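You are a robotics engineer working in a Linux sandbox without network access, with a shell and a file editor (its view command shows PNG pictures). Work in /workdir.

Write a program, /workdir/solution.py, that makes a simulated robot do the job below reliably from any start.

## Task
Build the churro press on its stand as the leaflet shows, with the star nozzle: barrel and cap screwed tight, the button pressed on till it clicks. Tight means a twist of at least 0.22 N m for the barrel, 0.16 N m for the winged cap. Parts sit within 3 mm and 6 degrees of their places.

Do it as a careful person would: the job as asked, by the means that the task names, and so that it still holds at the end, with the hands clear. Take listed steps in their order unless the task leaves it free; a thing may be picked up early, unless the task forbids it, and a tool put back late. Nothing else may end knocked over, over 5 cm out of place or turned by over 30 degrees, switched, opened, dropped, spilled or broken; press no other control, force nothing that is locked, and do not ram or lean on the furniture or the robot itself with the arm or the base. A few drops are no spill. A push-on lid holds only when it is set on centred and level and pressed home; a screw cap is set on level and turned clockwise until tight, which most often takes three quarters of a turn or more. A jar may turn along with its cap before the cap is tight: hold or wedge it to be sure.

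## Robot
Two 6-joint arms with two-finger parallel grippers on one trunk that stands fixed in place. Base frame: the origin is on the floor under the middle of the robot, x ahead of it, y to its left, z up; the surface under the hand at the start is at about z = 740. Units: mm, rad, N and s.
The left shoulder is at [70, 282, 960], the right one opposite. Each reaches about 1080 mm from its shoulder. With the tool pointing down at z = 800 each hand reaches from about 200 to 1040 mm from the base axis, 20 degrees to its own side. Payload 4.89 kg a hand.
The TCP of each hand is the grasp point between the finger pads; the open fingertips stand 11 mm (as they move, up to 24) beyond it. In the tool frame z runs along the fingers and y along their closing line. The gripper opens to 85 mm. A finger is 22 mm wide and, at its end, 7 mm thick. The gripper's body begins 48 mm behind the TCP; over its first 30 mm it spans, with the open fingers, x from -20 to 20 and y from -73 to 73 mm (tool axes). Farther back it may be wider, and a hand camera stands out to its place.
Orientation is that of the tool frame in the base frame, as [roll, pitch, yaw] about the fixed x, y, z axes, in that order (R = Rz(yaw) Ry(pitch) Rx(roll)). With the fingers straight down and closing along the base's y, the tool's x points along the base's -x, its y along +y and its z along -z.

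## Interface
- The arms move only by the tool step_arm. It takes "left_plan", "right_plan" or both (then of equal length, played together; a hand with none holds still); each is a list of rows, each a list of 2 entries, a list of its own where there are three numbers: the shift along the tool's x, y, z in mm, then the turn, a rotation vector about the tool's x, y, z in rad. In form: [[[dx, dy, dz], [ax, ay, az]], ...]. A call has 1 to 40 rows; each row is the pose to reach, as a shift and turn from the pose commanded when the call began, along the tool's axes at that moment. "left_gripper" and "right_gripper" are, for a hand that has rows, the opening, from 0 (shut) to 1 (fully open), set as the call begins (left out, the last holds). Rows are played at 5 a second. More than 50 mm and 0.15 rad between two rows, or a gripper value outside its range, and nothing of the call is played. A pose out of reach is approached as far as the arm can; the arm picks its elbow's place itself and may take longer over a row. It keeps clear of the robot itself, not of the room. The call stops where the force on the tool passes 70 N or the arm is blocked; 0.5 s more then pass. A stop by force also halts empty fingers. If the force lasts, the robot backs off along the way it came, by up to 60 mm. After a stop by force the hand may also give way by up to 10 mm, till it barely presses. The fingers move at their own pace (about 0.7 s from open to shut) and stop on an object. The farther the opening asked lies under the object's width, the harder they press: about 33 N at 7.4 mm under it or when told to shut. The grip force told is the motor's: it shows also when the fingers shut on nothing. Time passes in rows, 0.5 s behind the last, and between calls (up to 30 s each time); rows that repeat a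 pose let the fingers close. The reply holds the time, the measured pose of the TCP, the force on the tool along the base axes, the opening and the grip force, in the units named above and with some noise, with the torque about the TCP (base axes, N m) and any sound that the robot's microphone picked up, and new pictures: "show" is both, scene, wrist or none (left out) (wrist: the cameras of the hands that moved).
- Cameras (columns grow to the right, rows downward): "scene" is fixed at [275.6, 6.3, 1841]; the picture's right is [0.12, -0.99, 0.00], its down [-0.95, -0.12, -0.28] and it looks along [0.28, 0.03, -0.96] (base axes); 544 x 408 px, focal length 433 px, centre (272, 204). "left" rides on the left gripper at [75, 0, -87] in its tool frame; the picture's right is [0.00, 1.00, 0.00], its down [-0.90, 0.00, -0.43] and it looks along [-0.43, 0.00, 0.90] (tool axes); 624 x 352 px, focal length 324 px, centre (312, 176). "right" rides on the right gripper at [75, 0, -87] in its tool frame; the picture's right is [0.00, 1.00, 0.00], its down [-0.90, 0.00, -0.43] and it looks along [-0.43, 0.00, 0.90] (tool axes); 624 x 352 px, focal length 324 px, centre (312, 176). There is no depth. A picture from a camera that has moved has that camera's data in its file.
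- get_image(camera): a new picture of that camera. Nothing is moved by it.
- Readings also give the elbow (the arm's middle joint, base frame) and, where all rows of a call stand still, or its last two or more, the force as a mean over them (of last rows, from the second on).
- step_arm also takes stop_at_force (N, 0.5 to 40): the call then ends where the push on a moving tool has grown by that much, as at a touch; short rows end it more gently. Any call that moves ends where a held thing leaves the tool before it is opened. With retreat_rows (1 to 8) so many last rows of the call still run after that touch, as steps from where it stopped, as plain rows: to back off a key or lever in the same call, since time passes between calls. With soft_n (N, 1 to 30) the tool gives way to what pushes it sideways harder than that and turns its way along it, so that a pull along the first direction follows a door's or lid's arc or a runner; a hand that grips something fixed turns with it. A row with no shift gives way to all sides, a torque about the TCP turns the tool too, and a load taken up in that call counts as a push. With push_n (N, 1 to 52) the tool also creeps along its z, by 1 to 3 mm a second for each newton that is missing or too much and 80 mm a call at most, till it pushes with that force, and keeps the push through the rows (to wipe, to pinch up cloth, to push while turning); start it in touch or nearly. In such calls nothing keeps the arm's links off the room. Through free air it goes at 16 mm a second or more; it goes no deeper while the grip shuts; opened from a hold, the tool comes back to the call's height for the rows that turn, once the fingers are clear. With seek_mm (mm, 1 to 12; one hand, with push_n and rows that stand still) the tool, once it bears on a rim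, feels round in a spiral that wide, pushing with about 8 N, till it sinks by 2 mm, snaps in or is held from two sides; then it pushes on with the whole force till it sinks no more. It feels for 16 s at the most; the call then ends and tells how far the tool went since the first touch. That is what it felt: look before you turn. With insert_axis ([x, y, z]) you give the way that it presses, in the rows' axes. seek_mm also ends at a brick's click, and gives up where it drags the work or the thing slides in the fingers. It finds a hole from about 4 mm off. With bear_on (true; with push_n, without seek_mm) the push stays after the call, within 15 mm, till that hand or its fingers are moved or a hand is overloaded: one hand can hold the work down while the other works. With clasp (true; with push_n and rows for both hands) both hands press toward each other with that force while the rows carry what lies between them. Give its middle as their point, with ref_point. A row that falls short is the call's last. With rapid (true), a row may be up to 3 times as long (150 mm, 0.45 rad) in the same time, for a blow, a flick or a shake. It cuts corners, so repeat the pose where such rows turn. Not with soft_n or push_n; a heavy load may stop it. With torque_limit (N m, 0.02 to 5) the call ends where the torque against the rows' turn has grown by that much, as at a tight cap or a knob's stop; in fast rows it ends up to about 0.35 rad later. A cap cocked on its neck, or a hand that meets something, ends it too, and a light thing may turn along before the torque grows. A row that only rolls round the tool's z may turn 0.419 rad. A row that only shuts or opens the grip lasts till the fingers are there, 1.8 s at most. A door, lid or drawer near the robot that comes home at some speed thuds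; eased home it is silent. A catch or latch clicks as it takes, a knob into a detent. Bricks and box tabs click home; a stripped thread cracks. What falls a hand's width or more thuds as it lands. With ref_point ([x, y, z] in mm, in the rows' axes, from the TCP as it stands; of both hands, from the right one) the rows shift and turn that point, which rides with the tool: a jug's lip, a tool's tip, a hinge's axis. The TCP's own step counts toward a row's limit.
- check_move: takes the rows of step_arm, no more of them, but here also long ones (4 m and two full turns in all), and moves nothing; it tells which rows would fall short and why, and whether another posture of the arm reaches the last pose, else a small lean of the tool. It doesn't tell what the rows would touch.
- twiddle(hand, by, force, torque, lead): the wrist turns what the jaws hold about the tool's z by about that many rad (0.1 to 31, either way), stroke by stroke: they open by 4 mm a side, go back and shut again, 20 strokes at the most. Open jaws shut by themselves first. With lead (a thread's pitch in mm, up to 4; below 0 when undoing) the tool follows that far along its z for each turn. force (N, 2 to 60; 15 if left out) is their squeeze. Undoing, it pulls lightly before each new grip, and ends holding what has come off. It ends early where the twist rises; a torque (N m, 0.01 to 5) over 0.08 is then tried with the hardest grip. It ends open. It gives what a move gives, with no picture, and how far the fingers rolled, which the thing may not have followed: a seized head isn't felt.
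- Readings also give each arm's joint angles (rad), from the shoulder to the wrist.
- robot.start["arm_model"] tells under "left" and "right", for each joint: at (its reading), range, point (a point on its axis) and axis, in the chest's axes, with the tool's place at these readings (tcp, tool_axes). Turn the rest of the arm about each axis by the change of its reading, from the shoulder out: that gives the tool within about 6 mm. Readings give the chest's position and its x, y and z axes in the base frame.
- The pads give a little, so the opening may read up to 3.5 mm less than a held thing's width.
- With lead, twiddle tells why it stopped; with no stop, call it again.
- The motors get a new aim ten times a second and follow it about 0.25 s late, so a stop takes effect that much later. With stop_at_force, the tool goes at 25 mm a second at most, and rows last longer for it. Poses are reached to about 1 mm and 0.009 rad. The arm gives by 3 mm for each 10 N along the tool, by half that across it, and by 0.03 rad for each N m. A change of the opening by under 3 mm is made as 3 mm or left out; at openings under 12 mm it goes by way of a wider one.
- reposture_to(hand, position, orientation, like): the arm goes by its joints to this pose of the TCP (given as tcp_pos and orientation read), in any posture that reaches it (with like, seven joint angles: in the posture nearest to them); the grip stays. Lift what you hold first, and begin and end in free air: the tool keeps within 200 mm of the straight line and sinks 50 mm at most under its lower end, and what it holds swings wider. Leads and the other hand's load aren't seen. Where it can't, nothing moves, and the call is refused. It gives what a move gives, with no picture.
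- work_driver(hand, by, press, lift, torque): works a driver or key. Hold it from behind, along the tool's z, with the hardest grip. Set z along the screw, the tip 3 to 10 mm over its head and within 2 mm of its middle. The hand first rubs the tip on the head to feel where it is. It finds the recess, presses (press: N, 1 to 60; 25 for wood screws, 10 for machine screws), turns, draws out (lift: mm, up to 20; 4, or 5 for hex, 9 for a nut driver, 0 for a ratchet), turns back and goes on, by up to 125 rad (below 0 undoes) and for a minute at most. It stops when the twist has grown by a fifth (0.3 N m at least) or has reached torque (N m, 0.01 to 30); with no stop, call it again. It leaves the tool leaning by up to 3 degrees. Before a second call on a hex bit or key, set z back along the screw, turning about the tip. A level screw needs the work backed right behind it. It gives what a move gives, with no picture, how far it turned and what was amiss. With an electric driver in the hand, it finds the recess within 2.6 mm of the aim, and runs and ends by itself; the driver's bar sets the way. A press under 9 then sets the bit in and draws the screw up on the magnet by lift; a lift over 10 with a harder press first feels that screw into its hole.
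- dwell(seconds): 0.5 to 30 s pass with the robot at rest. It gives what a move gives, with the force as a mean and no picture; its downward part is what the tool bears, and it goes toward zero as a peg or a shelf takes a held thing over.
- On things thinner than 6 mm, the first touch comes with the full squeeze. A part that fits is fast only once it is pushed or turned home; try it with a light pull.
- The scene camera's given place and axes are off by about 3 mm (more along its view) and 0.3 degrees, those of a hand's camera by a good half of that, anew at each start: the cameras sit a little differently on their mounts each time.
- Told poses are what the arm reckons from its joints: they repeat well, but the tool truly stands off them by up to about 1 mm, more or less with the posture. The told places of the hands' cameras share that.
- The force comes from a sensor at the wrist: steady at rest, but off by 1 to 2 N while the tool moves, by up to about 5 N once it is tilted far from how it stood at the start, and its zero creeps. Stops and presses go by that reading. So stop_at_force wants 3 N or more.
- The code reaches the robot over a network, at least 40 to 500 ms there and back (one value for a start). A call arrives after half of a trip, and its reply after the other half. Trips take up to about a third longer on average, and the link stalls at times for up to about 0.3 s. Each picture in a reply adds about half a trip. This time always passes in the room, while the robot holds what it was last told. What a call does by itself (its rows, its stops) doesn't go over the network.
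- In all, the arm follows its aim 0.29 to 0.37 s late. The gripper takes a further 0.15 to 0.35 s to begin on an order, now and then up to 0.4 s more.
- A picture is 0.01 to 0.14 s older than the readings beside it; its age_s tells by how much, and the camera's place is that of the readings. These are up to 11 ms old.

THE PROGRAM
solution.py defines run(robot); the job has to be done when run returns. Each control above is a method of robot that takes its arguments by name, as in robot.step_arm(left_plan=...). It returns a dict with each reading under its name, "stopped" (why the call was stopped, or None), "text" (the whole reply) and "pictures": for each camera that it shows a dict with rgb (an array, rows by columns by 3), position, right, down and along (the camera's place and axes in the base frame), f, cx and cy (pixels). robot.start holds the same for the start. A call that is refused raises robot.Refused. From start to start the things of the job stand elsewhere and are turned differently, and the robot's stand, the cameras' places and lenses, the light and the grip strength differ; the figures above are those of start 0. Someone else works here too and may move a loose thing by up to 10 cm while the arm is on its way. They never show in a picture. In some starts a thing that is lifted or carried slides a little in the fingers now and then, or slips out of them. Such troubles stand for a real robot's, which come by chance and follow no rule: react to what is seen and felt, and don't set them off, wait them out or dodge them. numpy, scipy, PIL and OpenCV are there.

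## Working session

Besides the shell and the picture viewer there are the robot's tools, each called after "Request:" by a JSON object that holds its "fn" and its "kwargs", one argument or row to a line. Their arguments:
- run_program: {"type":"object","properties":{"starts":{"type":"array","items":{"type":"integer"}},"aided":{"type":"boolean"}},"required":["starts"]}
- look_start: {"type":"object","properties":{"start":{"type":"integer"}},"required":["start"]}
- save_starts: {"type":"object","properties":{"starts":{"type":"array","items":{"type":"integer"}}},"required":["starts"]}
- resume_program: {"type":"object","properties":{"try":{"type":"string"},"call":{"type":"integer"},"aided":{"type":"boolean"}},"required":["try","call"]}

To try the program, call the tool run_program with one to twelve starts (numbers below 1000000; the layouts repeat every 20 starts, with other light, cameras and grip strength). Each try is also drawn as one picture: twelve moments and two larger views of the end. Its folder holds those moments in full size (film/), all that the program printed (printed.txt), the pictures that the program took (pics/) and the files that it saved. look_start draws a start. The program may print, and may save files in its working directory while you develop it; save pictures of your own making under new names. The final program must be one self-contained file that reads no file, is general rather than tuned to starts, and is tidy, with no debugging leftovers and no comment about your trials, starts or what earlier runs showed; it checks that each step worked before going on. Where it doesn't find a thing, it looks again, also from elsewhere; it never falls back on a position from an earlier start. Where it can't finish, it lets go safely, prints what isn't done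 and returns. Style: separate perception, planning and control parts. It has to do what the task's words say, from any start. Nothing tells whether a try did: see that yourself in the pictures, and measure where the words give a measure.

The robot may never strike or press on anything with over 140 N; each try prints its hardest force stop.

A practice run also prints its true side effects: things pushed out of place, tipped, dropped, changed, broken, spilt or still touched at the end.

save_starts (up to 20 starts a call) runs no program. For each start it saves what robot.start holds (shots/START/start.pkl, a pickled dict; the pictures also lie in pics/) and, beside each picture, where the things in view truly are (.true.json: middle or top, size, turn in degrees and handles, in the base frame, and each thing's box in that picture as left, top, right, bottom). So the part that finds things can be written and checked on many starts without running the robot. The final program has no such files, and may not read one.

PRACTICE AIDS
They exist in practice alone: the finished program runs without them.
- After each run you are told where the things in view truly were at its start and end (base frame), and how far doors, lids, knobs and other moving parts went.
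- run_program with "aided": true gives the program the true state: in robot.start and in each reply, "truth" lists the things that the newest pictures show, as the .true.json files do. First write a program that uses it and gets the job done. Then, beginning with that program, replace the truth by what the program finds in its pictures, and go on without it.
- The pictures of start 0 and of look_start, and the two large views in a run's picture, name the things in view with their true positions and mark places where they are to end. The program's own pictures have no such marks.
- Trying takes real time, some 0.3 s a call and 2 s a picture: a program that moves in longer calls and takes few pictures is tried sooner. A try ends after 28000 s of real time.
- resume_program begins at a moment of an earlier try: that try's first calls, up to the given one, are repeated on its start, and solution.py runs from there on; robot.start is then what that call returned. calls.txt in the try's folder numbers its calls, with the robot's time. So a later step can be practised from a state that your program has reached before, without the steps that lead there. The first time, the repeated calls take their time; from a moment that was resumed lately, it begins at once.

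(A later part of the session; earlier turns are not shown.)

```bash
cd /workdir && cat src/p3b_plan.py
```

```text
class Terrain:
    """The height of whatever stands on each square millimetre, things being widened by a margin."""
    CORNER, SIZE = np.array([-100, -900]), (1800, 1500)
    LINK = 55  # the radius of forearm and wrist

    def __init__(self, things, table, margin):
        self.heights, self.wider = np.full((2, *self.SIZE), table, np.float32)
        layers = [layer for part, pose in things for solid in part.solids
                  for layer in self.layers(place(pose, solid.corners), 1 if abs(pose[2, 2]) > 0.99 else 8)]
        for top, outline in sorted(layers, key=lambda layer: layer[0]):
            hull = cv2.convexHull(np.rint(outline - self.CORNER).astype(np.int32))
            for heights, width in ((self.heights, margin), (self.wider, margin + self.LINK)):
                cv2.fillConvexPoly(heights, hull, top)
                cv2.polylines(heights, [hull], True, top, 2 * width)

    @staticmethod
    def layers(corners, count):
        """A convex body as level slabs, each a top height and the outline of all above its floor."""
        levels = np.linspace(corners[:, 2].min() - 1e-3, corners[:, 2].max(), count + 1)
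        for floor, top in zip(levels, levels[1:]):
            above, below = corners[corners[:, 2] > floor], corners[corners[:, 2] <= floor][:, None]
            cuts = above + (below - above) * ((above[:, 2] - floor) / (above[:, 2] - below[..., 2]))[..., None]
            yield float(top), np.vstack([above, cuts.reshape(-1, 3)])[:, :2]

    def level_off(self, level):
        """Take all that is lower than a level, or barely higher, for a floor at that level."""
        self.heights[self.heights < level + 3] = level
        return self

    def under(self, points, wider=False):
        x, y = np.moveaxis(np.rint(points[..., :2] - self.CORNER).astype(int), -1, 0)
        return (self.wider if wider else self.heights)[y.clip(0, self.SIZE[0] - 1), x.clip(0, self.SIZE[1] - 1)]

    def headroom(self, kinematics, tools, riding):
        """For each tool pose, how far the arm and the points that ride with the tool could sink."""
        points = riding @ tools[:, :3, :3].transpose(0, 2, 1) + tools[:, None, :3, 3]
        joints = np.stack(kinematics.joints(tools)[0], 1)
        links = np.concatenate(np.linspace(joints[:, :-1], joints[:, 1:], 9), 1)
        return np.minimum((points[..., 2] - self.under(points)).min(1),
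                          (links[..., 2] - self.LINK - self.under(links, True)).min(1))


def piece_skin(corners, spacing=8.0):
    """Points over the surface of a piece of the hand."""
    box = corners[[0, 1, 3, 2, 4, 5, 7, 6]].reshape(2, 2, 2, 3)
    counts = [int(np.linalg.norm(np.diff(box, axis=k), axis=-1).max() / spacing) + 2 for k in range(3)]
    shares = np.array(list(product(*(np.linspace(0, 1, count) for count in counts))))
    shares = shares[((shares == 0) | (shares == 1)).any(1)]
    return np.einsum("ni,nj,nk,ijkd->nd", *(np.column_stack([1 - s, s]) for s in shares.T), box)


@lru_cache(maxsize=None)
def hand_points(gap):
    """Points over the whole hand, up to the wrist, in the tool frame."""
    shaft = [Round(45, z, z + 1).rim(0, 36)[0] for z in range(-190, -99, 10)]
    return np.vstack([*map(piece_skin, finger_pieces(gap) + body_pieces()), *shaft])


def riding_points(gap, load=None):
    """Points over the hand and its load, which is a part and that part's pose in the tool frame."""
    loaded = [place(load[1], points) for points in (load[0].corners, load[0].skin)] if load else []
    return np.vstack([hand_points(round(gap)), *loaded])


@dataclass(frozen=True)
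class Hold:
    """A way for the pads to close on a part."""
    width: float  # of the part between the pads
    height: float  # of the spot on the part's axis that comes between them
    bite: float  # how far the fingertips go beyond that spot
    lean: float = 180  # how far the hand may lean from the part's axis, in degrees
    step: float = 15  # between the directions in which they may close, in degrees
    phase: float = 0  # of the first of those directions, from the part's y
    aside: float = 0  # from the axis to the middle between the pads
    play: float = 14  # by which the fingers are opened more than the width

    @property
    def opening(self):
        return min(self.width + self.play, FULL_GAP)

    def grasps(self):
        """All poses of the tool in the part's frame that give this hold."""
        swings = [s for s in range(-180, 180, 15) if abs(s) <= self.lean]
        tip = turn(Y * np.pi) @ shift(Z * (self.bite - fingertip(self.width)))
        return np.array([turn(Z * spin * DEG) @ shift([0, self.aside, self.height]) @ turn(Y * swing * DEG) @ tip
                         for spin in np.arange(self.phase, self.phase + 360, self.step) for swing in swings])


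# The hold by which each part is set into the press, and the height over its seat at which the
# hand's way down ends: on the start of a thread or of the catch, or with the fingers on the ring.
FITTING = {
    RING: (Hold(56, 20, 7, lean=0, step=60, phase=30), 0),
    STAR: (Hold(46, 10, 8.7, lean=0), 22.7),
    SEAL: (Hold(8.8, 5, 4, lean=0, aside=18.3, play=7.2), 13),
    BARREL: (Hold(47, 105, 10, lean=0), 7.5),
    PLUNGER: (Hold(12, 144, 10, lean=15, play=24), 0),
    CAP: (Hold(55, 15, 8, lean=0, step=180), 6),
    HANDLE: (Hold(23.6, 11, 8, lean=0, step=180), 0),
    BUTTON: (Hold(24, 12, 8, lean=0), 1.5)}
# The holds by which a part is brought nearer or turned the right way up.
HANDLING = {
    STAND: [Hold(70.3, 26, 7, lean=0, step=60, phase=30), Hold(70.3, 27, 5, lean=30, step=60, phase=30)],
    RING: [Hold(56, 16, 7, step=60, phase=30), Hold(64.7, 14, 5, step=60), Hold(56, 24, 7, step=60, phase=30)],
    STAR: [Hold(46, 9, 7), Hold(46, 9, 4), Hold(46, 10, 2)],
    SEAL: [Hold(8.8, 5, 4, lean=15, aside=18.3, play=7.2)],
    BARREL: [Hold(47, 85, 11), Hold(47, 45, 11), Hold(47, 105, 10)],
    PLUNGER: [Hold(12, 70, 3, play=24), Hold(12, 110, 5, play=24), Hold(12, 144, 10, play=24)],
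    CAP: [Hold(55, 14, 5, step=180, phase=phase) for phase in (0, -30, 30)],
    HANDLE: [Hold(23.6, 11, 8, step=180)],
    BUTTON: [Hold(24, 12, 3), Hold(24, 4, 3)]}


@dataclass
class Transfer:
    """A plan to take a part with one arm and to bring it to a pose."""
    part: Part
    side: str
    hold: Hold
    grasp: np.ndarray
    goal: np.ndarray
    into_press: bool
    mishaps: int = 0


class Planner:
    """Chooses arms, grasps, free spots and paths from what the scene holds."""
    CRUISE = 290.0  # height of an empty hand's TCP over the table
    HOVER = 22.0

    def __init__(self, scene, kinematics, sights):
        """For each arm: its kinematics, and what gives its camera's sight at a tool pose and opening."""
        self.scene, self.kinematics, self.sights = scene, kinematics, sights
        self.failed = []  # the tool poses in which it went wrong to take a part

    def terrain(self, margin, *but):
        return Terrain(self.scene.things(*but), self.scene.table, margin)

    def station(self, x, y, heading):
        """A pose high over the table, the camera looking down and along the heading."""
        return upright([x, y, self.scene.table + 360], heading) @ turn(Y * np.pi)

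    def lookout(self, side, point):
        """A pose at cruising height from which the camera looks at a point of the table."""
        kinematics = self.kinematics[side]
        outward = unit((point - kinematics.base) * [1, 1, 0])
        for back in range(105, 600, 20):
            spot = (point - back * outward) * [1, 1, 0] + Z * (self.scene.table + self.CRUISE)
            pose = kinematics.pose(spot, -Z, 0.0)
            if kinematics.reaches(pose):
                return pose
        return kinematics.pose(point * [1, 1, 0] + Z * (self.scene.table + self.CRUISE), -Z, np.pi / 2)

    def nearest_arm(self, point):
        return min(self.kinematics, key=lambda side: np.linalg.norm(self.kinematics[side].base - point))

    def serves(self, side, point, height):
        kinematics = self.kinematics[side]
        return kinematics.reaches(kinematics.pose(np.array([*point[:2], self.scene.table + height]), -Z, 0.0))

    def builders(self, point):
        """The arms that can work on a press that stands at a point."""
        return [side for side in self.kinematics if self.serves(side, point, 300)]

    def route(self, side, start, goal, gap, load=None):
        """Poses from start to goal, or None. An empty hand goes far only high up; a load is kept low."""
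        kinematics, table, riding = self.kinematics[side], self.scene.table, riding_points(gap, load)
        terrain = self.terrain(18, load and load[0])
        shunned = np.array([pose[:2, 3] for part, pose in self.scene.things() if part in BYSTANDERS] or [[0, 0]])

        def over_everything(detour, floor):
            via = shift(detour) @ kinematics.blend(start, goal, 0.5)
            path = np.array([start, *kinematics.between(start, via, 25, 0.14), *kinematics.between(via, goal, 25, 0.14)])
            need = path[:, 2, 3] - terrain.headroom(kinematics, path, riding) + (14 if load else 20)
            need[[0, -1]] = np.maximum(need[[0, -1]], (start[2, 3], goal[2, 3]))
            need = ndimage.maximum_filter1d(np.maximum(need, floor), 3)
            path[:, 2, 3] = np.minimum(np.maximum.accumulate(need), np.maximum.accumulate(need[::-1])[::-1])
            return path

        def risk(path):
            """The length of a path, weighed by how far a load would fall and by what it might hit."""
            near = np.linalg.norm(path[1:, None, :2, 3] - shunned, axis=2).min(1) < 80
            return np.linalg.norm(np.diff(path[:, :3, 3], axis=0), axis=1) @ (1 + (path[1:, 2, 3] - table) / 40 + 4 * near)

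        detours = [np.zeros(3)] + [place(turn(Z * k * np.pi / 4), X * far) for far in (80, 160) for k in range(8)]
        low = load or np.linalg.norm(goal[:2, 3] - start[:2, 3]) < 130
        floors = [table] if low else table + self.CRUISE - np.arange(0, 300, 40)
        paths = (over_everything(detour, floor) for floor in floors for detour in detours)
        paths = (path for path in paths if kinematics.joints(path)[1].all())
        path = min(paths, key=risk, default=None) if load else next(paths, None)
        return None if path is None else [*path, goal]

    def clear(self, side, terrain, part, pose, tool, hold):
        """Whether the open hand can come straight down to this tool pose round a part, and shut."""
        riding = np.vstack([hand_points(round(gap)) for gap in (hold.opening, hold.width)])
        if terrain.headroom(self.kinematics[side], tool[None], riding)[0] < 1.0:
            return False
        way_down = place(tool, hand_points(round(hold.opening))) + np.arange(0, 200, 8)[:, None, None] * Z
        return part.distance(place(inverse(pose), way_down)).min() > 1.0

    def look_pose(self, part, pose, tool, hold):
        """The tool pose, raised until the open fingertips are clear above the part."""
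        top = place(pose, part.corners)[:, 2].max()
        return raised(tool, max(top + self.HOVER - place(tool, Z * fingertip(hold.opening))[2], self.HOVER))

    def vantage(self, side, spots, wanted, gap=FULL_GAP, load=None):
        """Of some tool poses, raised where they need it, the one that shows the wanted parts best.

        The nearer that it is to the first, the better.
        """
        kinematics, spots, held = self.kinematics[side], np.array(spots), load and load[0]
        headroom = self.terrain(6, held).headroom(kinematics, spots, riding_points(gap, load))
        spots[:, 2, 3] += np.maximum(8 - headroom, 0)

        def merit(spot):
            sight, hiding = self.sights[side](spot, gap), [(held, spot @ load[1])] if load else []
            worth = [sight.worth(p, self.scene.poses[p], self.scene.things(p, held) + hiding) for p in wanted]
            return np.mean(worth) - np.linalg.norm(spot[:3, 3] - spots[0, :3, 3]) / 400

        return max(spots[kinematics.joints(spots)[1]], key=merit, default=spots[0])

    def viewpoint(self, side, part, tool, hold):
        """A pose over a grasp, where the hand can open wide and see the part from close by."""
        kinematics, above = self.kinematics[side], self.look_pose(part, self.scene.poses[part], tool, hold)
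        spots = [above]
        if tool[2, 2] > -0.99:
            spots += [tool @ shift(Z * (above[2, 3] - tool[2, 3]) / tool[2, 2]),
                      kinematics.pose(above[:3, 3], -Z, kinematics.twist(tool))]
        return self.vantage(side, [spot @ shift(-Z * more) for spot in spots for more in (0, 30, 60, 100)], [part])

    def beside(self, side, tool, gap, load):
        """A pose near one over the press, from which the camera sees past a held part to the press."""
        across = unit(tool[:3, 1] * [1, 1, 0])
        offsets = product((0, -45, 45, 90, 150), (0, -35, 35, -70, 70))
        spots = [shift(back * np.cross(Z, across) + aside * across) @ tool for back, aside in offsets]
        return self.vantage(side, spots, [STAND, GOES_ON[load[0]]], gap, load)

    def transfer(self, part, holds, goals, into_press=False, sides=None):
        """The cheapest way to take a part and bring it to one of the goals, or None."""
        pose, goals, options = self.scene.poses[part], np.array(goals), []
        hover = self.scene.top() + self.HOVER - goals[0, 2, 3] if into_press else 40.0
        for side, hold in product(sides or self.kinematics, holds):
            kinematics, grasps = self.kinematics[side], hold.grasps()
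            looks = np.array([self.look_pose(part, pose, pick, hold) for pick in pose @ grasps])
            pick_cost = self.strain(kinematics, pose @ grasps) + self.strain(kinematics, looks)
            grasps, pick_cost = grasps[np.isfinite(pick_cost)], pick_cost[np.isfinite(pick_cost)]
            picks, puts = pose @ grasps, goals[:, None] @ grasps
            cost = pick_cost + self.strain(kinematics, puts) + self.strain(kinematics, raised(puts, hover))
            cost += np.linalg.norm(puts[..., :3, 3] - picks[:, :3, 3], axis=-1) / 60 + 0.2 * holds.index(hold)
            cost += 0.5 * np.abs(kinematics.twist(puts) - kinematics.twist(picks))
            cost += np.linalg.norm(pose[:3, 3] - kinematics.base) / 200
            for tool in self.failed:
                cost += 3 * (np.abs((picks - tool) / [0.4, 0.4, 0.4, 15]).max((1, 2)) < 1)
            options += [(cost[g, k], side, hold, k, grasps[k], goals[g]) for g, k in np.argwhere(np.isfinite(cost))]
        there, pickable = self.terrain(3, part), {}
        here = self.terrain(3, part).level_off(place(pose, part.corners)[:, 2].min() - 0.5)
        for _, side, hold, k, grasp, goal in sorted(options, key=lambda option: option[0])[:4000]:
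            if (side, hold, k) not in pickable:
                pickable[side, hold, k] = self.clear(side, here, part, pose, pose @ grasp, hold)
            if pickable[side, hold, k] and self.clear(side, there, part, goal, goal @ grasp, hold):
                return Transfer(part, side, hold, grasp, goal, into_press)
        return None

    @staticmethod
    def strain(kinematics, tools):
        """How awkward each tool pose is for an arm; infinite where it won't do."""
        reached = kinematics.joints(tools.reshape(-1, 4, 4))[1].reshape(tools.shape[:-2])
        lean = np.arccos(np.clip(-tools[..., 2, 2], -1, 1))
        fair = reached & (lean < 52 * DEG) & (np.abs(tools[..., 2, 1]) < 0.3)
        return np.where(fair, 3 * lean ** 2 + 2 * np.abs(tools[..., 2, 1]) + 0.02 * kinematics.twist(tools) ** 4, np.inf)

    def fitting(self, part):
        """A transfer of a part straight into the press."""
        (hold, entry), seat = FITTING[part], self.scene.seat(part)
        step = part.period if part in KEYED else 15 * DEG
        goals = [raised(seat, entry + 6) @ turn(Z * yaw) for yaw in np.arange(0, 2 * np.pi - 0.01, step)]
        return self.transfer(part, [hold], goals, True, self.builders(seat[:3, 3]))

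    def free_spots(self, part, radius, wanted):
        """Free spots of the table that pass a test, those nearest to the part first."""
        terrain, here = self.terrain(radius, part), place(self.scene.poses[part], part.middle)
        offsets = np.array(list(product(np.arange(-700, 701, 20), repeat=2)))
        spots = np.column_stack([here[:2] + offsets, np.full(len(offsets), self.scene.table)])
        spots = spots[(terrain.under(spots) < self.scene.table + 1) & (spots[:, 0] > 380) & (np.abs(spots[:, 1]) < 380)]
        return filter(wanted, spots[np.argsort(np.linalg.norm(spots - here, axis=1))])

    def relay(self, part):
        """A transfer of a part to a handy spot of the table, the right way up or nearer to it."""
        builders, tilt = self.builders(self.scene.poses[STAND][:3, 3]), tilt_of(self.scene.poses[part])
        for rest in sorted((rest for rest in part.rests if tilt_of(rest) < tilt + 0.5), key=tilt_of):
            rest = part.resting(shift(-place(rest, part.middle)) @ rest)
            radius = int(np.linalg.norm(place(rest, part.corners)[:, :2], axis=1).max()) + 40
            spots = self.free_spots(part, radius, lambda spot: any(self.serves(side, spot, 380) for side in builders))
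            spins = np.arange(0, np.pi, part.period or 30 * DEG) if abs(rest[2, 2]) < 0.5 else [0]
            goals = [upright(spot + 4 * Z, yaw) @ rest @ turn(Z * spin) for spot in islice(spots, 0, 60, 6)
                     for yaw in np.arange(24) * 15 * DEG for spin in spins]
            plan = self.transfer(part, HANDLING[part], goals) if goals else None
            if plan:
                return plan
        return None

    def way_out(self, plan, in_hand):
        """The transfer, changed so that it ends on a free spot of the table."""
        part, kinematics = plan.part, self.kinematics[plan.side]
        rest = part.resting(shift(-place(plan.goal, part.middle)) @ plan.goal)
        spots = self.free_spots(part, int(part.radius) + 40, lambda spot: self.serves(plan.side, spot, 380))
        goals = (upright(spot + 4 * Z, yaw) @ rest for spot in spots for yaw in np.array([0, 1, -1, 2]) * np.pi / 2)
        goal = next((goal for goal in goals if kinematics.reaches(goal @ inverse(in_hand))), plan.goal)
        return Transfer(part, plan.side, plan.hold, plan.grasp, goal, False)

    def stand_move(self):
        """A transfer of the stand, unturned, to the nearest spot where the press can be built."""
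        pose = self.scene.poses[STAND]
        spots = self.free_spots(STAND, 85, lambda spot: any(self.serves(side, spot, 325) for side in self.kinematics))
        goals = [upright(spot + 2 * Z, yaw_of(pose)) for spot in islice(spots, 40)]
        return self.transfer(STAND, HANDLING[STAND], goals) if goals else None

    def room_to_turn(self, side, part, tool, sense):
        """How far a hand can turn about a part on the press, anticlockwise (1) or clockwise (-1)."""
        kinematics, axis = self.kinematics[side], self.scene.seat(part)[:3, 3]
        tools = np.array([nudged(tool, np.r_[0, 0, 0, Z * sense * k * 5 * DEG], axis) for k in range(1, 72)])
        riding = hand_points(round(FITTING[part][0].opening))
        headroom = self.terrain(10, part, *self.scene.built).headroom(kinematics, tools, riding)
        return 5 * DEG * np.argmin(np.append(kinematics.joints(tools)[1] & (headroom > 10), False))
```

```bash
cd /workdir && cat src/p5_job.py
```

```text
# ======================================================================================
# The job
# ======================================================================================

THREADS = {BARREL: 15.8, CAP: 12.5}  # how far each thread turns
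TIGHT = {BARREL: 0.22, CAP: 0.16}  # the least twists that the task asks for
PAST_SHOULDER = 26.0  # at this height over its seat, the cap has the plunger's thick rod in its hole
CLICK_FORCE = 20.0


class Failure(Exception):
    """The job can't be finished."""


class Job:
    """Takes the parts one by one, and sees that each is home before it goes on."""
    STEPS = 30  # the most that are spent on one part
    # Where the left hand looks from, as x, y and heading in degrees; the right one mirrors it.
    PARKING = (330, 400, 0)
    STATIONS = [(350, 200, 0), (560, 200, 0), (770, 200, 0)]
    MORE_STATIONS = [(700, 430, -90), (430, 450, -90), (520, 200, -150), (450, 200, 90), (700, 200, 90)]

    def __init__(self, robot):
        self.arms = {side: Arm(robot, side) for side in ("left", "right")}
        self.scene = Scene()
        self.planner = Planner(self.scene, {side: arm.kinematics for side, arm in self.arms.items()},
                               {side: arm.sight for side, arm in self.arms.items()})
        self.arm = self.arms["right"]  # the one at work; the other is parked
        self.plan = self.in_hand = None  # while a part is held
        self.fastened = set()

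    # ---- getting about

    @property
    def load(self):
        return self.plan and (self.plan.part, self.in_hand)

    def go(self, goal, gap=FULL_GAP):
        """Bring the hand to a pose, over everything, with the part that it holds or else so far open."""
        arm, load = self.arm, self.load
        path = self.planner.route(arm.side, arm.aim, goal, arm.gap if load else gap, load)
        if path is None:
            raise Mishap("no way was found for the hand")
        if not load and arm.gap < gap - 3:
            arm.move(path[0], step=45)
        arm.move(*path, step=30 if load else 45, gap=None if load else gap)

    def go_to_station(self, x, y, heading):
        sign = 1 if self.arm.side == "left" else -1
        self.go(self.planner.station(x, sign * y, sign * heading * DEG))

    def use(self, side):
        if side != self.arm.side:
            self.go_to_station(*self.PARKING)
            self.arm = self.arms[side]

    # ---- looking

    def survey(self):
        """Calibrate both cameras and find everything on the table."""
        views = []
        for side in self.arms:
            self.use(side)
            for station in (self.STATIONS[0], *self.MORE_STATIONS):
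                self.go_to_station(*station)
                if self.arm.calibrate():
                    break
            for station in self.STATIONS:
                self.go_to_station(*station)
                views.append(self.arm.look())
        self.scene.take_stock(views)
        self.search(lambda view: self.scene.take_stock([view]), lambda: not self.scene.missing())

    def search(self, study, enough):
        """Study views from all round the table until there are enough."""
        sides = sorted(self.arms, key=lambda side: side != self.arm.side)
        for stations, side in product((self.STATIONS, self.MORE_STATIONS), sides):
            for station in stations:
                if enough():
                    return
                self.use(side)
                self.go_to_station(*station)
                study(self.arm.look())

    def locate(self, part, near=None):
        """Look where a part should be and, if it isn't there, everywhere."""
        found = []
        if near is None and part in self.scene.poses:
            near = place(self.scene.poses[part], part.middle)
        if near is not None:
            self.go(self.planner.lookout(self.arm.side, near))
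            found.append(self.scene.find(part, [self.arm.look()]))
        self.search(lambda view: found.append(self.scene.find(part, [view])), lambda: any(found))
        if not any(found):
            raise Failure(f"the {part.name} is nowhere to be seen")

    def check_hand(self):
        """Look whether the held part has slid in the fingers. Returns the view."""
        part, view = self.plan.part, self.arm.look()
        in_hand = measure_in_hand(part, self.in_hand, view, self.scene.things(part))
        if in_hand is not None:
            self.in_hand = in_hand
        elif self.plan.into_press:
            raise Mishap("it doesn't lie in the fingers as it should")
        self.scene.poses[part] = view.tool @ self.in_hand
        return view

    # ---- taking and putting down

    def take(self, part, choose):
        """Pick a part up, for the transfer that `choose` plans from where it lies."""
        plan = choose()
        self.use(plan.side if plan else self.planner.nearest_arm(self.scene.poses[part][:3, 3]))
        self.locate(part)
        for _ in range(4):
            plan, expected = choose(), self.scene.poses[part]
            if plan is None:
                raise Mishap("no way was found to take it")
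            self.use(plan.side)
            self.planner.failed.append(expected @ plan.grasp)
            self.go(self.planner.viewpoint(plan.side, part, expected @ plan.grasp, plan.hold))
            if not self.scene.find(part, [self.arm.look()]):
                self.locate(part)
            elif alike(part, expected, self.scene.poses[part]):
                self.grasp(plan)
                self.planner.failed.pop()
                return
        raise Mishap("it doesn't lie still")

    def grasp(self, plan):
        arm, part, pose = self.arm, plan.part, self.scene.poses[plan.part]
        tool = pose @ plan.grasp
        arm.open(plan.hold.opening)
        self.go(self.planner.look_pose(part, pose, tool, plan.hold), plan.hold.opening)
        if arm.touch(tool, force=6, step=5):
            if arm.pose[2, 3] > tool[2, 3] + 2:
                raise Mishap("the fingers met something on their way down")
            arm.move(raised(tool, arm.pose[2, 3] + 0.5 - tool[2, 3]))
        arm.shut(plan.hold.width)
        self.plan, self.in_hand = plan, inverse(arm.pose) @ pose
        self.in_hand[1, 3] = inverse(plan.grasp)[1, 3]
        self.scene.fallen.discard(part)
        if not self.is_started():
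            arm.move(raised(arm.aim, 5 if part is STAND else 14), step=10)
            self.check_hand()

    def tool_for(self, pose):
        return pose @ inverse(self.in_hand)

    def release(self):
        """Open the fingers and draw the hand straight up off the part."""
        arm, part, hold, pose = self.arm, self.plan.part, self.plan.hold, self.arm.pose @ self.in_hand
        self.scene.poses[part], self.plan = pose, None
        arm.open(hold.opening)
        arm.move(self.planner.look_pose(part, pose, arm.aim, hold), step=15)

    def put_down(self):
        part, goal = self.plan.part, self.plan.goal
        self.go(self.tool_for(raised(goal, 10)))
        self.check_hand()
        self.arm.move(self.tool_for(raised(goal, 5)))
        self.arm.touch(self.tool_for(part.resting(goal, self.scene.table - 4)), force=15 if part is STAND else 4)
        self.release()

    # ---- fitting

    def over_seat(self, height, on=None):
        """The tool pose that holds the part so high over its seat, turned to end as it should."""
        part = self.plan.part
        seat = self.scene.seat(part, on) @ turn(Z * THREADS.get(part, 0))
        return self.tool_for(raised(like(seat, self.plan.goal, part.period if part in KEYED else 0), height))

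    def over_press(self, clearance):
        """The tool pose that holds the part so far above the topmost thing that it has to pass."""
        part = self.plan.part
        return self.over_seat(self.scene.top() + clearance - self.scene.seat(part)[2, 3], PLUNGER if part is CAP else None)

    def line_up(self):
        """Bring the held part right over the press, measuring both from close by."""
        self.go(self.planner.beside(self.arm.side, self.over_press(Planner.HOVER), self.arm.gap, self.load))
        if not self.scene.measure_press(self.check_hand()):
            self.go(self.planner.lookout(self.arm.side, self.scene.poses[STAND][:3, 3]))
            self.scene.find(STAND, [self.check_hand()])
            raise Mishap("the press isn't where it was")
        self.arm.move(self.over_press(Planner.HOVER), self.over_press(10), step=15)
        self.check_hand()
        self.arm.move(self.over_press(5))

    def height(self):
        """Of the held part over its seat."""
        return (self.arm.pose @ self.in_hand)[2, 3] - self.scene.seat(self.plan.part)[2, 3]

    def sink(self, height, beyond):
        """Let the held part down to a height, or a little beyond, feeling for the opening at a rim."""
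        for attempt in range(2):
            if attempt:
                self.arm.push(8, seek=3)
            met = self.arm.touch(raised(self.arm.aim, height - beyond - self.height()))
            if self.height() < height + 3.5 and (met or not beyond):
                return
        raise Mishap("it doesn't go in")

    def lower(self):
        """Let the held part down into the press until it bears, or the fingers do."""
        part, entry = self.plan.part, FITTING[self.plan.part][1]
        if part in (STAR, SEAL):
            entry = self.height() + self.scene.top() - place(self.arm.pose, Z * fingertip(self.arm.gap))[2]
        if part is CAP:
            self.sink(PAST_SHOULDER, 0)
            self.arm.move(self.over_seat(PAST_SHOULDER - 5))
        self.sink(entry, 8)

    def is_started(self):
        """Whether the held part sits on the start of its thread or catch, or deeper."""
        part = self.plan.part
        return part in (*THREADS, BUTTON) and self.scene.sits(part, self.arm.pose @ self.in_hand, FITTING[part][1] + 2.5)

    def set_in(self):
        """Lower the held part into the press, fasten it if it needs that, let go and look."""
        part = self.plan.part
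        if not self.is_started():
            self.line_up()
            self.lower()
        if part in THREADS:
            self.screw_tight()
        if part is BUTTON:
            self.click()
        tool = self.arm.aim
        self.release()
        self.inspect(part, tool)

    def screw_tight(self):
        """Turn stroke by stroke, slowly near the end, until the hand at rest feels a twist well over the least."""
        arm, part = self.arm, self.plan.part
        axis, whole = self.scene.seat(part)[:3, 3], THREADS[part]
        start, zero, turned, twists = self.height(), arm.steady_twisting(), 0.0, [0.0]
        while twists[-1] < TIGHT[part] + 0.13:
            slipping = max(twists) > 0.15 and np.argmax(twists) < len(twists) - 10
            if slipping and sorted(twists)[-2] > TIGHT[part] + 0.06:
                break
            if turned > 2 * np.pi and start - self.height() < 1.2:
                arm.move(raised(arm.aim, 20), step=5)
                raise Mishap("its thread doesn't take")
            if turned > whole + 2 * np.pi:
                raise Failure(f"the {part.name} turns without getting tight")
            room, left = self.planner.room_to_turn(arm.side, part, arm.aim, -1), whole - turned
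            if room < 10 * DEG:
                self.regrip(axis)
            elif slipping:
                turned += arm.screw(axis, min(0.6, room), 0.03, push_n=4, torque_limit=0.15)
            elif arm.reply["stopped"] or twists[-1] > 0.09:
                turned += arm.screw(axis, 0.015, 0.02)
            else:
                angle, step = (left - 0.4, 0.14) if left > 0.5 else (0.6, 0.015)
                turned += arm.screw(axis, min(angle, room), step, push_n=4, torque_limit=0.15)
            twists = twists[:1 if slipping else None] + [arm.twisting - zero]
        self.fastened.add(part)

    def regrip(self, axis):
        """Let go, turn the hand back as far as there is room, and take hold again."""
        arm, part, hold, pose = self.arm, self.plan.part, self.plan.hold, self.arm.pose @ self.in_hand
        arm.open(hold.opening)
        arm.move(raised(arm.aim, 14 if part is CAP else 1))
        room = self.planner.room_to_turn(arm.side, part, arm.aim, 1)
        back = (room + 0.01) // (hold.step * DEG) * hold.step * DEG
        if not back:
            raise Mishap("there is no room to turn it")
        arm.screw(axis, -back, 0.14)
        z = max((pose @ self.plan.grasp)[2, 3], self.scene.top() - PALM + 4)
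        arm.move(upright([*axis[:2], z], yaw_of(arm.aim) + np.pi) @ turn(Y * np.pi), step=8)
        arm.shut(hold.width)
        self.in_hand = inverse(arm.pose) @ upright([*axis[:2], pose[2, 3]], yaw_of(pose))

    def click(self):
        for force in (CLICK_FORCE, 1.6 * CLICK_FORCE):
            self.arm.heard = ""
            self.arm.push(force)
            if "snap" in self.arm.heard or "click" in self.arm.heard:
                self.fastened.add(BUTTON)
                return

    def inspect(self, part, tool):
        """See how a part sits that the tool has let go of on the press."""
        arm, scene = self.arm, self.scene
        arm.move(self.planner.viewpoint(arm.side, part, tool, FITTING[part][0]))
        arm.open(FULL_GAP)
        if not scene.measure_on_press(part, arm.look(), (0, FITTING[part][1] / 2)):
            scene.fallen.add(part)
            self.locate(part)

    def is_home(self, part):
        return self.scene.sits(part, self.scene.poses[part], 2.5) and (part in self.fastened or part not in (*THREADS, BUTTON))

    # ---- the whole

    def work(self, part, done, choose):
        """Take and place a part, and recover from mishaps, until it is as it should be."""
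        for _ in range(self.STEPS):
            try:
                if self.plan and not self.arm.held_width:
                    self.retrieve()
                elif self.plan and self.plan.mishaps > 3:
                    self.plan = self.planner.way_out(self.plan, self.in_hand)
                elif self.plan:
                    (self.set_in if self.plan.into_press else self.put_down)()
                elif part not in self.scene.poses:
                    self.locate(part)
                elif done():
                    return
                else:
                    self.take(part, choose)
            except Mishap as mishap:
                print(f"{part.name}: {mishap}")
                if self.plan:
                    self.plan.mishaps += 1
        raise Failure(f"the {part.name} couldn't be put in place")

    def retrieve(self):
        """Look for the part that has left the fingers."""
        part, self.plan = self.plan.part, None
        spot = place(self.arm.pose @ self.in_hand, part.middle)
        del self.scene.poses[part]
        self.scene.fallen.add(part)
        self.arm.wait(2)
        self.locate(part, spot)

    def build(self):
        scene, planner = self.scene, self.planner
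        self.survey()
        self.work(STAND, lambda: planner.builders(scene.poses[STAND][:3, 3]), planner.stand_move)
        for part in PRESS[1:]:
            self.work(part, lambda: self.is_home(part), lambda: planner.fitting(part) or planner.relay(part))
            scene.built.append(part)
        self.go_to_station(*self.PARKING)

    def let_go(self):
        """Put down what is held, and bring the hand clear, as far as that can be done."""
        with suppress(Mishap):
            if self.plan and self.arm.held_width and not self.is_started():
                self.plan = self.planner.way_out(self.plan, self.in_hand)
                self.put_down()
        with suppress(Mishap):
            if self.plan:
                self.release()
            self.go_to_station(*self.PARKING)


def run(robot):
    job = Job(robot)
    try:
        job.build()
        print("The churro press is built.")
    except (Failure, Mishap) as trouble:
        print(f"Stopped, because {trouble}. Not done:", ", ".join(p.name for p in PRESS if p not in job.scene.built))
        job.let_go()
```

```bash
cd /workdir && cat src/p2a_view.py src/p2b_find.py
```

```text
# ======================================================================================
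# Perception: pictures, and the fit of a part's model to them
# ======================================================================================

PAINTS = {  # hue, how far it may be off (both in degrees), and the least saturation
    "red": (-3, 16, 0.25), "wood": (26, 12, 0.25), "yellow": (48, 11, 0.4), "green": (125, 35, 0.2), "blue": (218, 22, 0.35)}


class Sight:
    """What a camera can see from one pose of its hand."""

    def __init__(self, picture, mount, tool=np.eye(4), gap=None):
        self.tool, self.pose = tool, tool @ mount
        self.eye, self.back = self.pose[:3, 3], inverse(self.pose)
        self.f, self.centre = picture["f"], np.array([picture["cx"], picture["cy"]]) - 0.5
        self.clear = np.zeros(np.shape(picture["rgb"])[:2], np.uint8)
        self.clear[2:-2, 2:-2] = 1
        for piece in [] if gap is None else finger_pieces(gap) + body_pieces()[:1]:
            self.blot(self.clear, place(tool, piece), 4)

    def project(self, points):
        q = place(self.back, points)
        return self.centre + self.f * q[..., :2] / np.maximum(q[..., 2:], 5)

    def hull(self, corners):
        return cv2.convexHull(np.clip(self.project(corners), -3000, 3000).astype(np.float32))

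    def blot(self, mask, corners, margin):
        """Clear the mask where a convex body is, and a margin of pixels round it."""
        hull = np.round(self.hull(corners)).astype(np.int32)
        cv2.fillConvexPoly(mask, hull, 0)
        cv2.polylines(mask, [hull], True, 0, 2 * margin)

    def on_level(self, pixel, z):
        """Where the ray through a pixel meets a level plane."""
        ray = self.pose[:3, :3] @ np.append((pixel - self.centre) / self.f, 1)
        return self.eye + ray * (z - self.eye[2]) / min(ray[2], -1e-3)

    def at(self, image, pixels):
        """An image's values at the nearest pixels, or at the nearest border."""
        column, row = np.clip(np.round(pixels), 0, np.array(self.clear.shape[::-1]) - 1).astype(int).T
        return image[row, column]

    def shows(self, points, things):
        """Whether each point is in the picture and hidden by neither the gripper nor a thing."""
        shown, eye = self.at(self.clear, self.project(points)) > 0, self.eye
        rays = unit(points - eye)
        for part, pose in things:
            middle = place(pose, part.middle) - eye
            near = shown & (middle @ middle - (rays @ middle) ** 2 < part.radius ** 2)
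            if near.any():
                back = inverse(pose)
                shown[near] = ~part.hides(place(back, points[near]), place(back, eye))
        return shown

    def worth(self, part, pose, others):
        """How good a sight of a part this is: the steeper, and the more of each colour shows, the better."""
        facing = ~part.hides(part.skin, place(inverse(pose), self.eye))
        shown, colours = self.shows(place(pose, part.skin[facing]), others), part.skin_colours[facing]
        share = min((shown[colours == colour].mean() for colour in set(colours)), default=0.0)
        return np.log(share + 0.02) + 2 * unit(self.eye - place(pose, part.middle))[2]


class View(Sight):
    """One picture, with its colours given relative to the grey table."""

    def __init__(self, picture, *where):
        super().__init__(picture, *where)
        rgb = cv2.GaussianBlur(np.asarray(picture["rgb"], np.float32), (0, 0), 0.7)
        self.colour = rgb / self.table_colour(rgb)
        self.slopes = [cv2.Sobel(self.colour, -1, dx, 1 - dx, scale=1 / 8) for dx in (1, 0)]
        self.light = cv2.blur(self.colour.mean(2), (5, 5))
        self.masks = self.colour_masks()

    def table_colour(self, rgb):
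        pixels = rgb[self.clear > 0][::7] + 1
        level = pixels.mean(1)
        bright = pixels[level > np.percentile(level, 40)]
        return np.median(bright / bright.mean(1, keepdims=True), 0) * np.percentile(level, 60)

    def colour_masks(self):
        hue, saturation, _ = cv2.split(cv2.cvtColor(self.colour + 0.01, cv2.COLOR_RGB2HSV))
        masks = {name: (np.abs(wrap(hue - middle, 360)) < span) & (saturation > least)
                 for name, (middle, span, least) in PAINTS.items()}
        grey = self.colour.mean(2)
        coarse = np.where(self.clear > 0, grey, 1.0)[::6, ::6]
        around = cv2.medianBlur(np.clip(coarse * 80, 0, 255).astype(np.uint8), 13).astype(np.float32) / 80
        around = cv2.resize(around, grey.shape[::-1])
        masks["steel"] = saturation < 0.27
        masks["black"] = masks["steel"] & (grey < 0.56 * np.maximum(around, 0.9))
        masks["white"] = masks["steel"] & (grey > 1.17 * np.minimum(around, 1.0))
        masks["bright"] = masks["steel"] & (grey > 1.17 * around)
        masks["mirror"] = np.ones_like(masks["steel"])
        masks["plain"] = (saturation < 0.16) & (grey > 0.55)
        return masks

    def edge_profiles(self, pixels, normals, span):
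        """Offset and contrast of the edge, if any, at each whole step along each normal."""
        steps = np.arange(-span - 1, span + 2)
        grid = (pixels[:, None] + normals[:, None] * steps[:, None]).astype(np.float32)
        gx, gy = (cv2.remap(g, grid[..., 0], grid[..., 1], cv2.INTER_CUBIC) for g in self.slopes)
        nx, ny = normals.T[:, :, None, None].astype(np.float32)
        across, along = (np.sqrt((g * g).sum(2)) for g in (gx * nx + gy * ny, gx * ny - gy * nx))
        before, here, after = across[:, :-2], across[:, 1:-1], across[:, 2:]
        peak = (here >= before) & (here > after)
        offsets = steps[1:-1] + peak * 0.5 * (after - before) / np.maximum(2 * here - before - after, 1e-6)
        light = cv2.remap(self.light, grid[:, 1:-1, 0], grid[:, 1:-1, 1], cv2.INTER_LINEAR)
        return offsets, peak * np.maximum(here - 1.5 * along[:, 1:-1] - 0.008, 0) / (light + 0.2)


class Trace:
    """The edges of a part that one view should show."""
    FAIR_CONTRAST = 0.04

    def __init__(self, part, pose, view, others):
        points, directions = part.edges_from(place(inverse(pose), view.eye))
        shown = view.shows(place(pose, points), [(part, pose), *others])
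        self.view, self.points, self.directions = view, points[shown], directions[shown]

    def profiles(self, pose, span):
        """Each sample's place, the pixels that it moves by per mm, and the edges across it."""
        view, points = self.view, place(pose, self.points)
        pixels = view.project(points)
        tangents = view.project(points + 0.1 * self.directions @ pose[:3, :3].T) - pixels
        normals = unit(tangents) @ np.array([[0, 1], [-1, 0]])
        q = place(view.back, points)
        slopes = np.column_stack([normals, -(normals * q[:, :2]).sum(1) / q[:, 2]]) * view.f / q[:, 2:]
        return points, slopes @ view.pose[:3, :3].T, *view.edge_profiles(pixels, normals, span)

    def match(self, pose, reach):
        """As profiles, but with the offset and the weight of each sample's likeliest edge."""
        points, slopes, offsets, contrast = self.profiles(pose, int(reach + 1.9))
        best = np.arange(len(points)), np.argmax(np.sqrt(contrast) * np.exp(-(offsets / reach) ** 2), 1)
        offsets, contrast = offsets[best], contrast[best]
        return points, slopes, offsets, contrast / (contrast + self.FAIR_CONTRAST) / (1 + (offsets / (0.6 * reach)) ** 2) ** 2


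def traces_of(part, pose, views, others):
    return [t for t in (Trace(part, pose, view, others) for view in views) if len(t.points) > 5]


def vote(part, pose, views, others, freedoms, span=14):
    """The pose, moved by that mix of the freedoms (rows of six) which lays most edges on edges.

    A freedom's length is the most that may be taken of it.
    """
    pivot, rows, votes = place(pose, part.middle), [], []
    for trace in traces_of(part, pose, views, others):
        points, slopes, _, contrast = trace.profiles(pose, span)
        rows.append(motion_rows(points, slopes, pivot) @ np.transpose(freedoms))
        votes.append(ndimage.convolve1d(contrast / (contrast + Trace.FAIR_CONTRAST), [0.6, 1, 0.6], mode="constant"))
    if not rows:
        return pose
    skip = sum(map(len, rows)) // 250 + 1
    rows, votes = np.vstack(rows)[::skip], np.pad(np.vstack(votes)[::skip], ((0, 0), (1, 1)))
    pixels = np.maximum(np.percentile(np.abs(rows), 90, axis=0), 1e-3)
    grids = [np.linspace(-1, 1, 2 * int(min(p, span - 3) / 1.3) + 1) * min(1, (span - 3) / p) * (p > 1.3) for p in pixels]
    mixes = np.stack(np.meshgrid(*grids), -1).reshape(-1, len(grids))
    columns = np.clip(np.rint(mixes @ rows.T).astype(int) + span + 1, 0, 2 * span + 2)
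    tally = votes[np.arange(len(rows)), columns].sum(1) * (1 - 0.03 * (mixes ** 2).sum(1))
    return nudged(pose, mixes[np.argmax(tally)] @ np.array(freedoms), pivot)


def motion_rows(points, slopes, pivot):
    return np.hstack([slopes, np.cross(points - pivot, slopes)])


def fit(part, pose, views, slack, others=(), reaches=(2.5, 2, 1.5, 1, 1, 1), axes=np.eye(3)):
    """The pose near the given one at which the part's edges best lie on those in the views.

    `slack` is how far the pose may be off, as three shifts and three turns along the `axes`.
    `reaches` are the distances, in pixels, over which edges are matched round by round.
    """
    prior = np.kron(np.eye(2), axes.T) / np.array(slack)[:, None]
    moved, traces = np.zeros(6), []
    for count, reach in enumerate(reaches):
        if count % 2 == 0:
            traces = traces_of(part, pose, views, others)
        pivot = place(pose, part.middle)
        matrix, vector = prior.T @ prior, -prior.T @ prior @ moved
        for trace in traces:
            points, slopes, offsets, weight = trace.match(pose, reach)
            rows = motion_rows(points, slopes, pivot)
            matrix += rows.T @ (rows * weight[:, None]) / reach
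            vector += rows.T @ (offsets * weight) / reach
        step = np.linalg.solve(matrix, vector)
        moved += step
        pose = nudged(pose, step[:6], pivot)
    return pose


def told_mount(picture, tool):
    """The camera's pose in the tool frame, as the robot tells it."""
    down, along = unit(np.array(picture["down"])), unit(np.array(picture["along"]))
    return inverse(tool) @ frame(picture["position"], unit(down - along * (down @ along)), along)


def true_mount(pictures, mount):
    """The camera's pose in the tool frame as the open fingers show it, and how well they match."""
    fingers, pose, views = FingerEdges(), np.eye(4), [View(picture, mount) for picture in pictures]
    for _ in range(2):
        pose = vote(fingers, pose, views, (), np.diag([4, 4, 8, 0, 0, 0])[:3], span=24)
    pose = fit(fingers, pose, views, (3, 3, 3, 0.003, 0.003, 0.003), reaches=(3, 2, 2, 1.5, 1, 1, 1, 1))
    return inverse(pose) @ mount, np.mean([t.match(pose, 1)[3].mean() for t in traces_of(fingers, pose, views, ())] or [0])


RESTING = (30, 30, 0.5, 0.005, 0.005, 1.0)
PROPPED = (30, 30, 10, 0.3, 0.3, 1.0)
JITTER = (1.0, 1.0, 0.5, 0.005, 0.005, 0.02)
UPRIGHT_BONUS = 0.015


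def paint_match(part, pose, view, shown):
    """The share of the shown skin that has its proper colour, each colour counting alike."""
    pixels, colours = view.project(place(pose, part.skin[shown])), part.skin_colours[shown]
    return np.mean([view.at(view.masks[c], pixels[colours == c]).mean() for c in set(colours)] or [0])


def agreement(part, pose, view, others=()):
    """How well one view bears out a pose, from 0 to about 0.7, and how much of the part it shows."""
    facing = ~part.hides(part.skin, place(inverse(pose), view.eye))
    shown = facing & view.shows(place(pose, part.skin), others)
    share = shown.sum() / max(facing.sum(), 1)
    trace = Trace(part, pose, view, others) if share > 0.15 else None
    if trace is None or len(trace.points) <= 5:
        return 0.0, 0.0
    return trace.match(pose, 1.2)[3].mean() * min(1.0, 0.15 + 1.1 * paint_match(part, pose, view, shown)), share


def joint_agreement(part, pose, views, others):
    """The agreement over several views, each of which may be slightly off."""
    total = weight = 0.0
    for view in views:
        own = fit(part, pose, [view], JITTER, others, (3, 1.5)) if len(views) > 1 else pose
        score, share = agreement(part, own, view, others)
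        total, weight = total + score * share ** 2, weight + share ** 2
    return total / (weight + 0.2)


def patches(part, view, others, table):
    """Outlines of the patches on a plain ground or on the press that have the part's colour and size."""
    colour, size = part.solids[0].colour, np.ptp(part.key_corners, axis=0).max()
    free = view.clear.copy()
    for other, pose in others:
        for solid in other.solids:
            if solid.colour == colour or other is LEAFLET:
                view.blot(free, place(pose, solid.corners), 2)
    mask = free * view.masks["bright" if colour == "white" else colour]
    cleanings = (cv2.MORPH_CLOSE, cv2.MORPH_OPEN) if part in (PLUNGER, BUTTON) else (cv2.MORPH_CLOSE,)
    masks = [cv2.morphologyEx(mask, cleaning, np.ones((3, 3))) for cleaning in cleanings]
    for contour in (c for m in masks for c in cv2.findContours(m, cv2.RETR_EXTERNAL, cv2.CHAIN_APPROX_NONE)[0]):
        middle, sides, _ = cv2.minAreaRect(contour)
        if len(contour) > 10 and on_table(view.on_level(np.array(middle), table)):
            levels = floors(part, view, np.array(middle), others, table)
            lengths = [max(sides) * place(view.back, view.on_level(np.array(middle), z))[2] / view.f for z in levels]
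            rim = contour[:, 0] + 6 * unit(contour[:, 0] - np.array(middle))
            if (0.4 * size < max(lengths) and min(lengths) < 1.5 * size + 25
                    and (len(levels) > 1 or view.at(view.masks["plain"], rim).mean() > 0.3)):
                yield cv2.convexHull(contour.astype(np.float32)), levels


def on_table(point):
    return 150 < point[0] < 1300 and abs(point[1]) < 750


def floors(part, view, pixel, others, table):
    """The heights at which a part that shows at a pixel could rest: on the table or on a thing."""
    levels = [table]
    for other, pose in others:
        for solid in other.solids if other not in (LEAFLET, PLUNGER) else ():
            top = place(pose, solid.corners)[:, 2].max()
            near = solid.distance(place(inverse(pose), view.on_level(pixel, top))) < part.radius
            if near and top < view.eye[2] - 60 and min(abs(top - level) for level in levels) > 4:
                levels.append(top)
    return levels


def suggestions(part, view, patch, levels, leans):
    """Poses in which the part would look like the patch, each with a rough score."""
    key, pixel, area = part.solids[0].corners.mean(0), np.array(cv2.minAreaRect(patch)[0]), cv2.contourArea(patch)
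    for rest, level, lean in product(part.rests, levels, leans):
        period = part.period if abs(rest[2, 2]) > 0.99 else 2 * np.pi
        count = max(1, int(np.ceil(period * min(part.radius, 200) / 14)))
        ranked = []
        for yaw in np.arange(count) * period / count:
            pose = part.resting(lean @ turn(Z * yaw) @ rest, level)
            seen = place(pose, key)
            pose[:3, 3] += view.on_level(pixel, seen[2]) - seen
            corners = part.key_corners
            if part is BARREL:
                corners = corners[~part.hides(corners, place(inverse(pose), view.eye))]
            if len(corners) < 3 or (part is LEAFLET and pose[0, 2] > -0.5):
                continue
            hull = view.hull(place(pose, corners))
            own, miss = cv2.contourArea(hull), pixel - cv2.minAreaRect(hull)[0]
            if not 0.25 * own < area < 2.5 * own:
                continue
            pose[:3, 3] += view.on_level(pixel + miss, seen[2]) - view.on_level(pixel, seen[2])
            hull += miss.astype(np.float32)
            common = cv2.intersectConvexConvex(hull, patch)[0]
            shown = view.at(view.clear, view.project(place(pose, part.skin))) > 0
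            ranked.append((common / (own + area - common) * paint_match(part, pose, view, shown), pose))
        yield from sorted(ranked, key=lambda pair: -pair[0])[:1 if count < 12 else 4]


def plausibility(part, pose, others, table):
    """1 for a pose that touches the table or a thing; less for one that floats or cuts into them."""
    points, middle = place(pose, np.vstack([part.corners, part.skin])), place(pose, part.middle)
    gaps = [other.distance(place(inverse(where), points)).min() for other, where in others
            if np.linalg.norm(place(where, other.middle) - middle) < part.radius + other.radius]
    return 1 / (1 + (min([points[:, 2].min() - table, *gaps]) / 6) ** 2)


def alike(part, a, b, distance=6.0):
    """Whether two poses of a part are about the same."""
    twist = abs(wrap(yaw_of(inverse(a) @ b), part.period)) if part.period else 0.0
    return (np.linalg.norm(place(a, part.middle) - place(b, part.middle)) < distance
            and a[:3, 2] @ b[:3, 2] > np.cos(10 * DEG) and twist < 10 * DEG)


def best_spin(part, pose, views, others):
    """The pose, turned about its z until the part's edges match best."""
    def match(spun):
        return sum(trace.match(spun, 1.5)[3].sum() for trace in traces)

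    traces = traces_of(part, pose, views, others)
    return max((pose @ turn(Z * spin) for spin in np.arange(-0.5, 0.5, 1 / 40) * part.period), key=match)


def settle(part, pose, views, others, slack=RESTING, scope=15):
    """The fit of a part that lies about as the pose says."""
    turning = 0.15 * (part.period > 0 or abs(pose[2, 2]) < 0.9)
    freedoms = np.diag([scope, scope, 0, 0, 0, turning])[[0, 1, 5]]
    pose = vote(part, pose, views, others, freedoms)
    if slack is PROPPED:
        pose = fit(part, pose, views, slack, others, (4, 4, 3, 3))
    pose = fit(part, pose, views, slack, others)
    if part is STAND:  # its outline tells nothing of how it is turned
        pose = fit(part, best_spin(part, pose, views, others), views, slack, others)
    return pose


def candidates(part, views, others, table, guesses=(), least=0.15, propped=False):
    """Poses in which the views might show a part: resting on something level or, if `propped`, leaning any way."""
    slack, leans, tries = RESTING, [np.eye(4)], 12
    if propped:
        slack, tries = PROPPED, 24
        leans += [turn(place(turn(Z * k * np.pi / 4), X * tilt * DEG)) for tilt in (20, 42) for k in range(8)]
    leads = [(score * plausibility(part, pose, others, table) ** 0.3, pose, view)
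             for view in views for patch, levels in patches(part, view, others, table)
             for score, pose in suggestions(part, view, patch, levels, leans) if score > 0.25]
    poses, tried = [settle(part, guess, views, others, slack) for guess in guesses], []
    for _, pose, view in sorted(leads, key=lambda lead: -lead[0]):
        if len(tried) < tries and not any(alike(part, pose, p) for p in tried):
            tried.append(pose)
            pose = settle(part, pose, [view], others, slack)
            if agreement(part, pose, view, others)[0] > least and not any(alike(part, pose, p, 2) for p in poses):
                poses.append(fit(part, pose, views, slack, others, (4, 3, 2, 1.5)) if len(views) > 1 else pose)
    return poses


def likeliest(part, poses, views, others, table):
    """Of some poses, the one that the views bear out best, with its agreement and its merit."""
    def judged(pose):
        score = joint_agreement(part, pose, views, others)
        return pose, score, score * plausibility(part, pose, others, table) + UPRIGHT_BONUS * pose[2, 2]

    return max(map(judged, poses), key=lambda verdict: verdict[2], default=(None, 0.0, 0.0))
```

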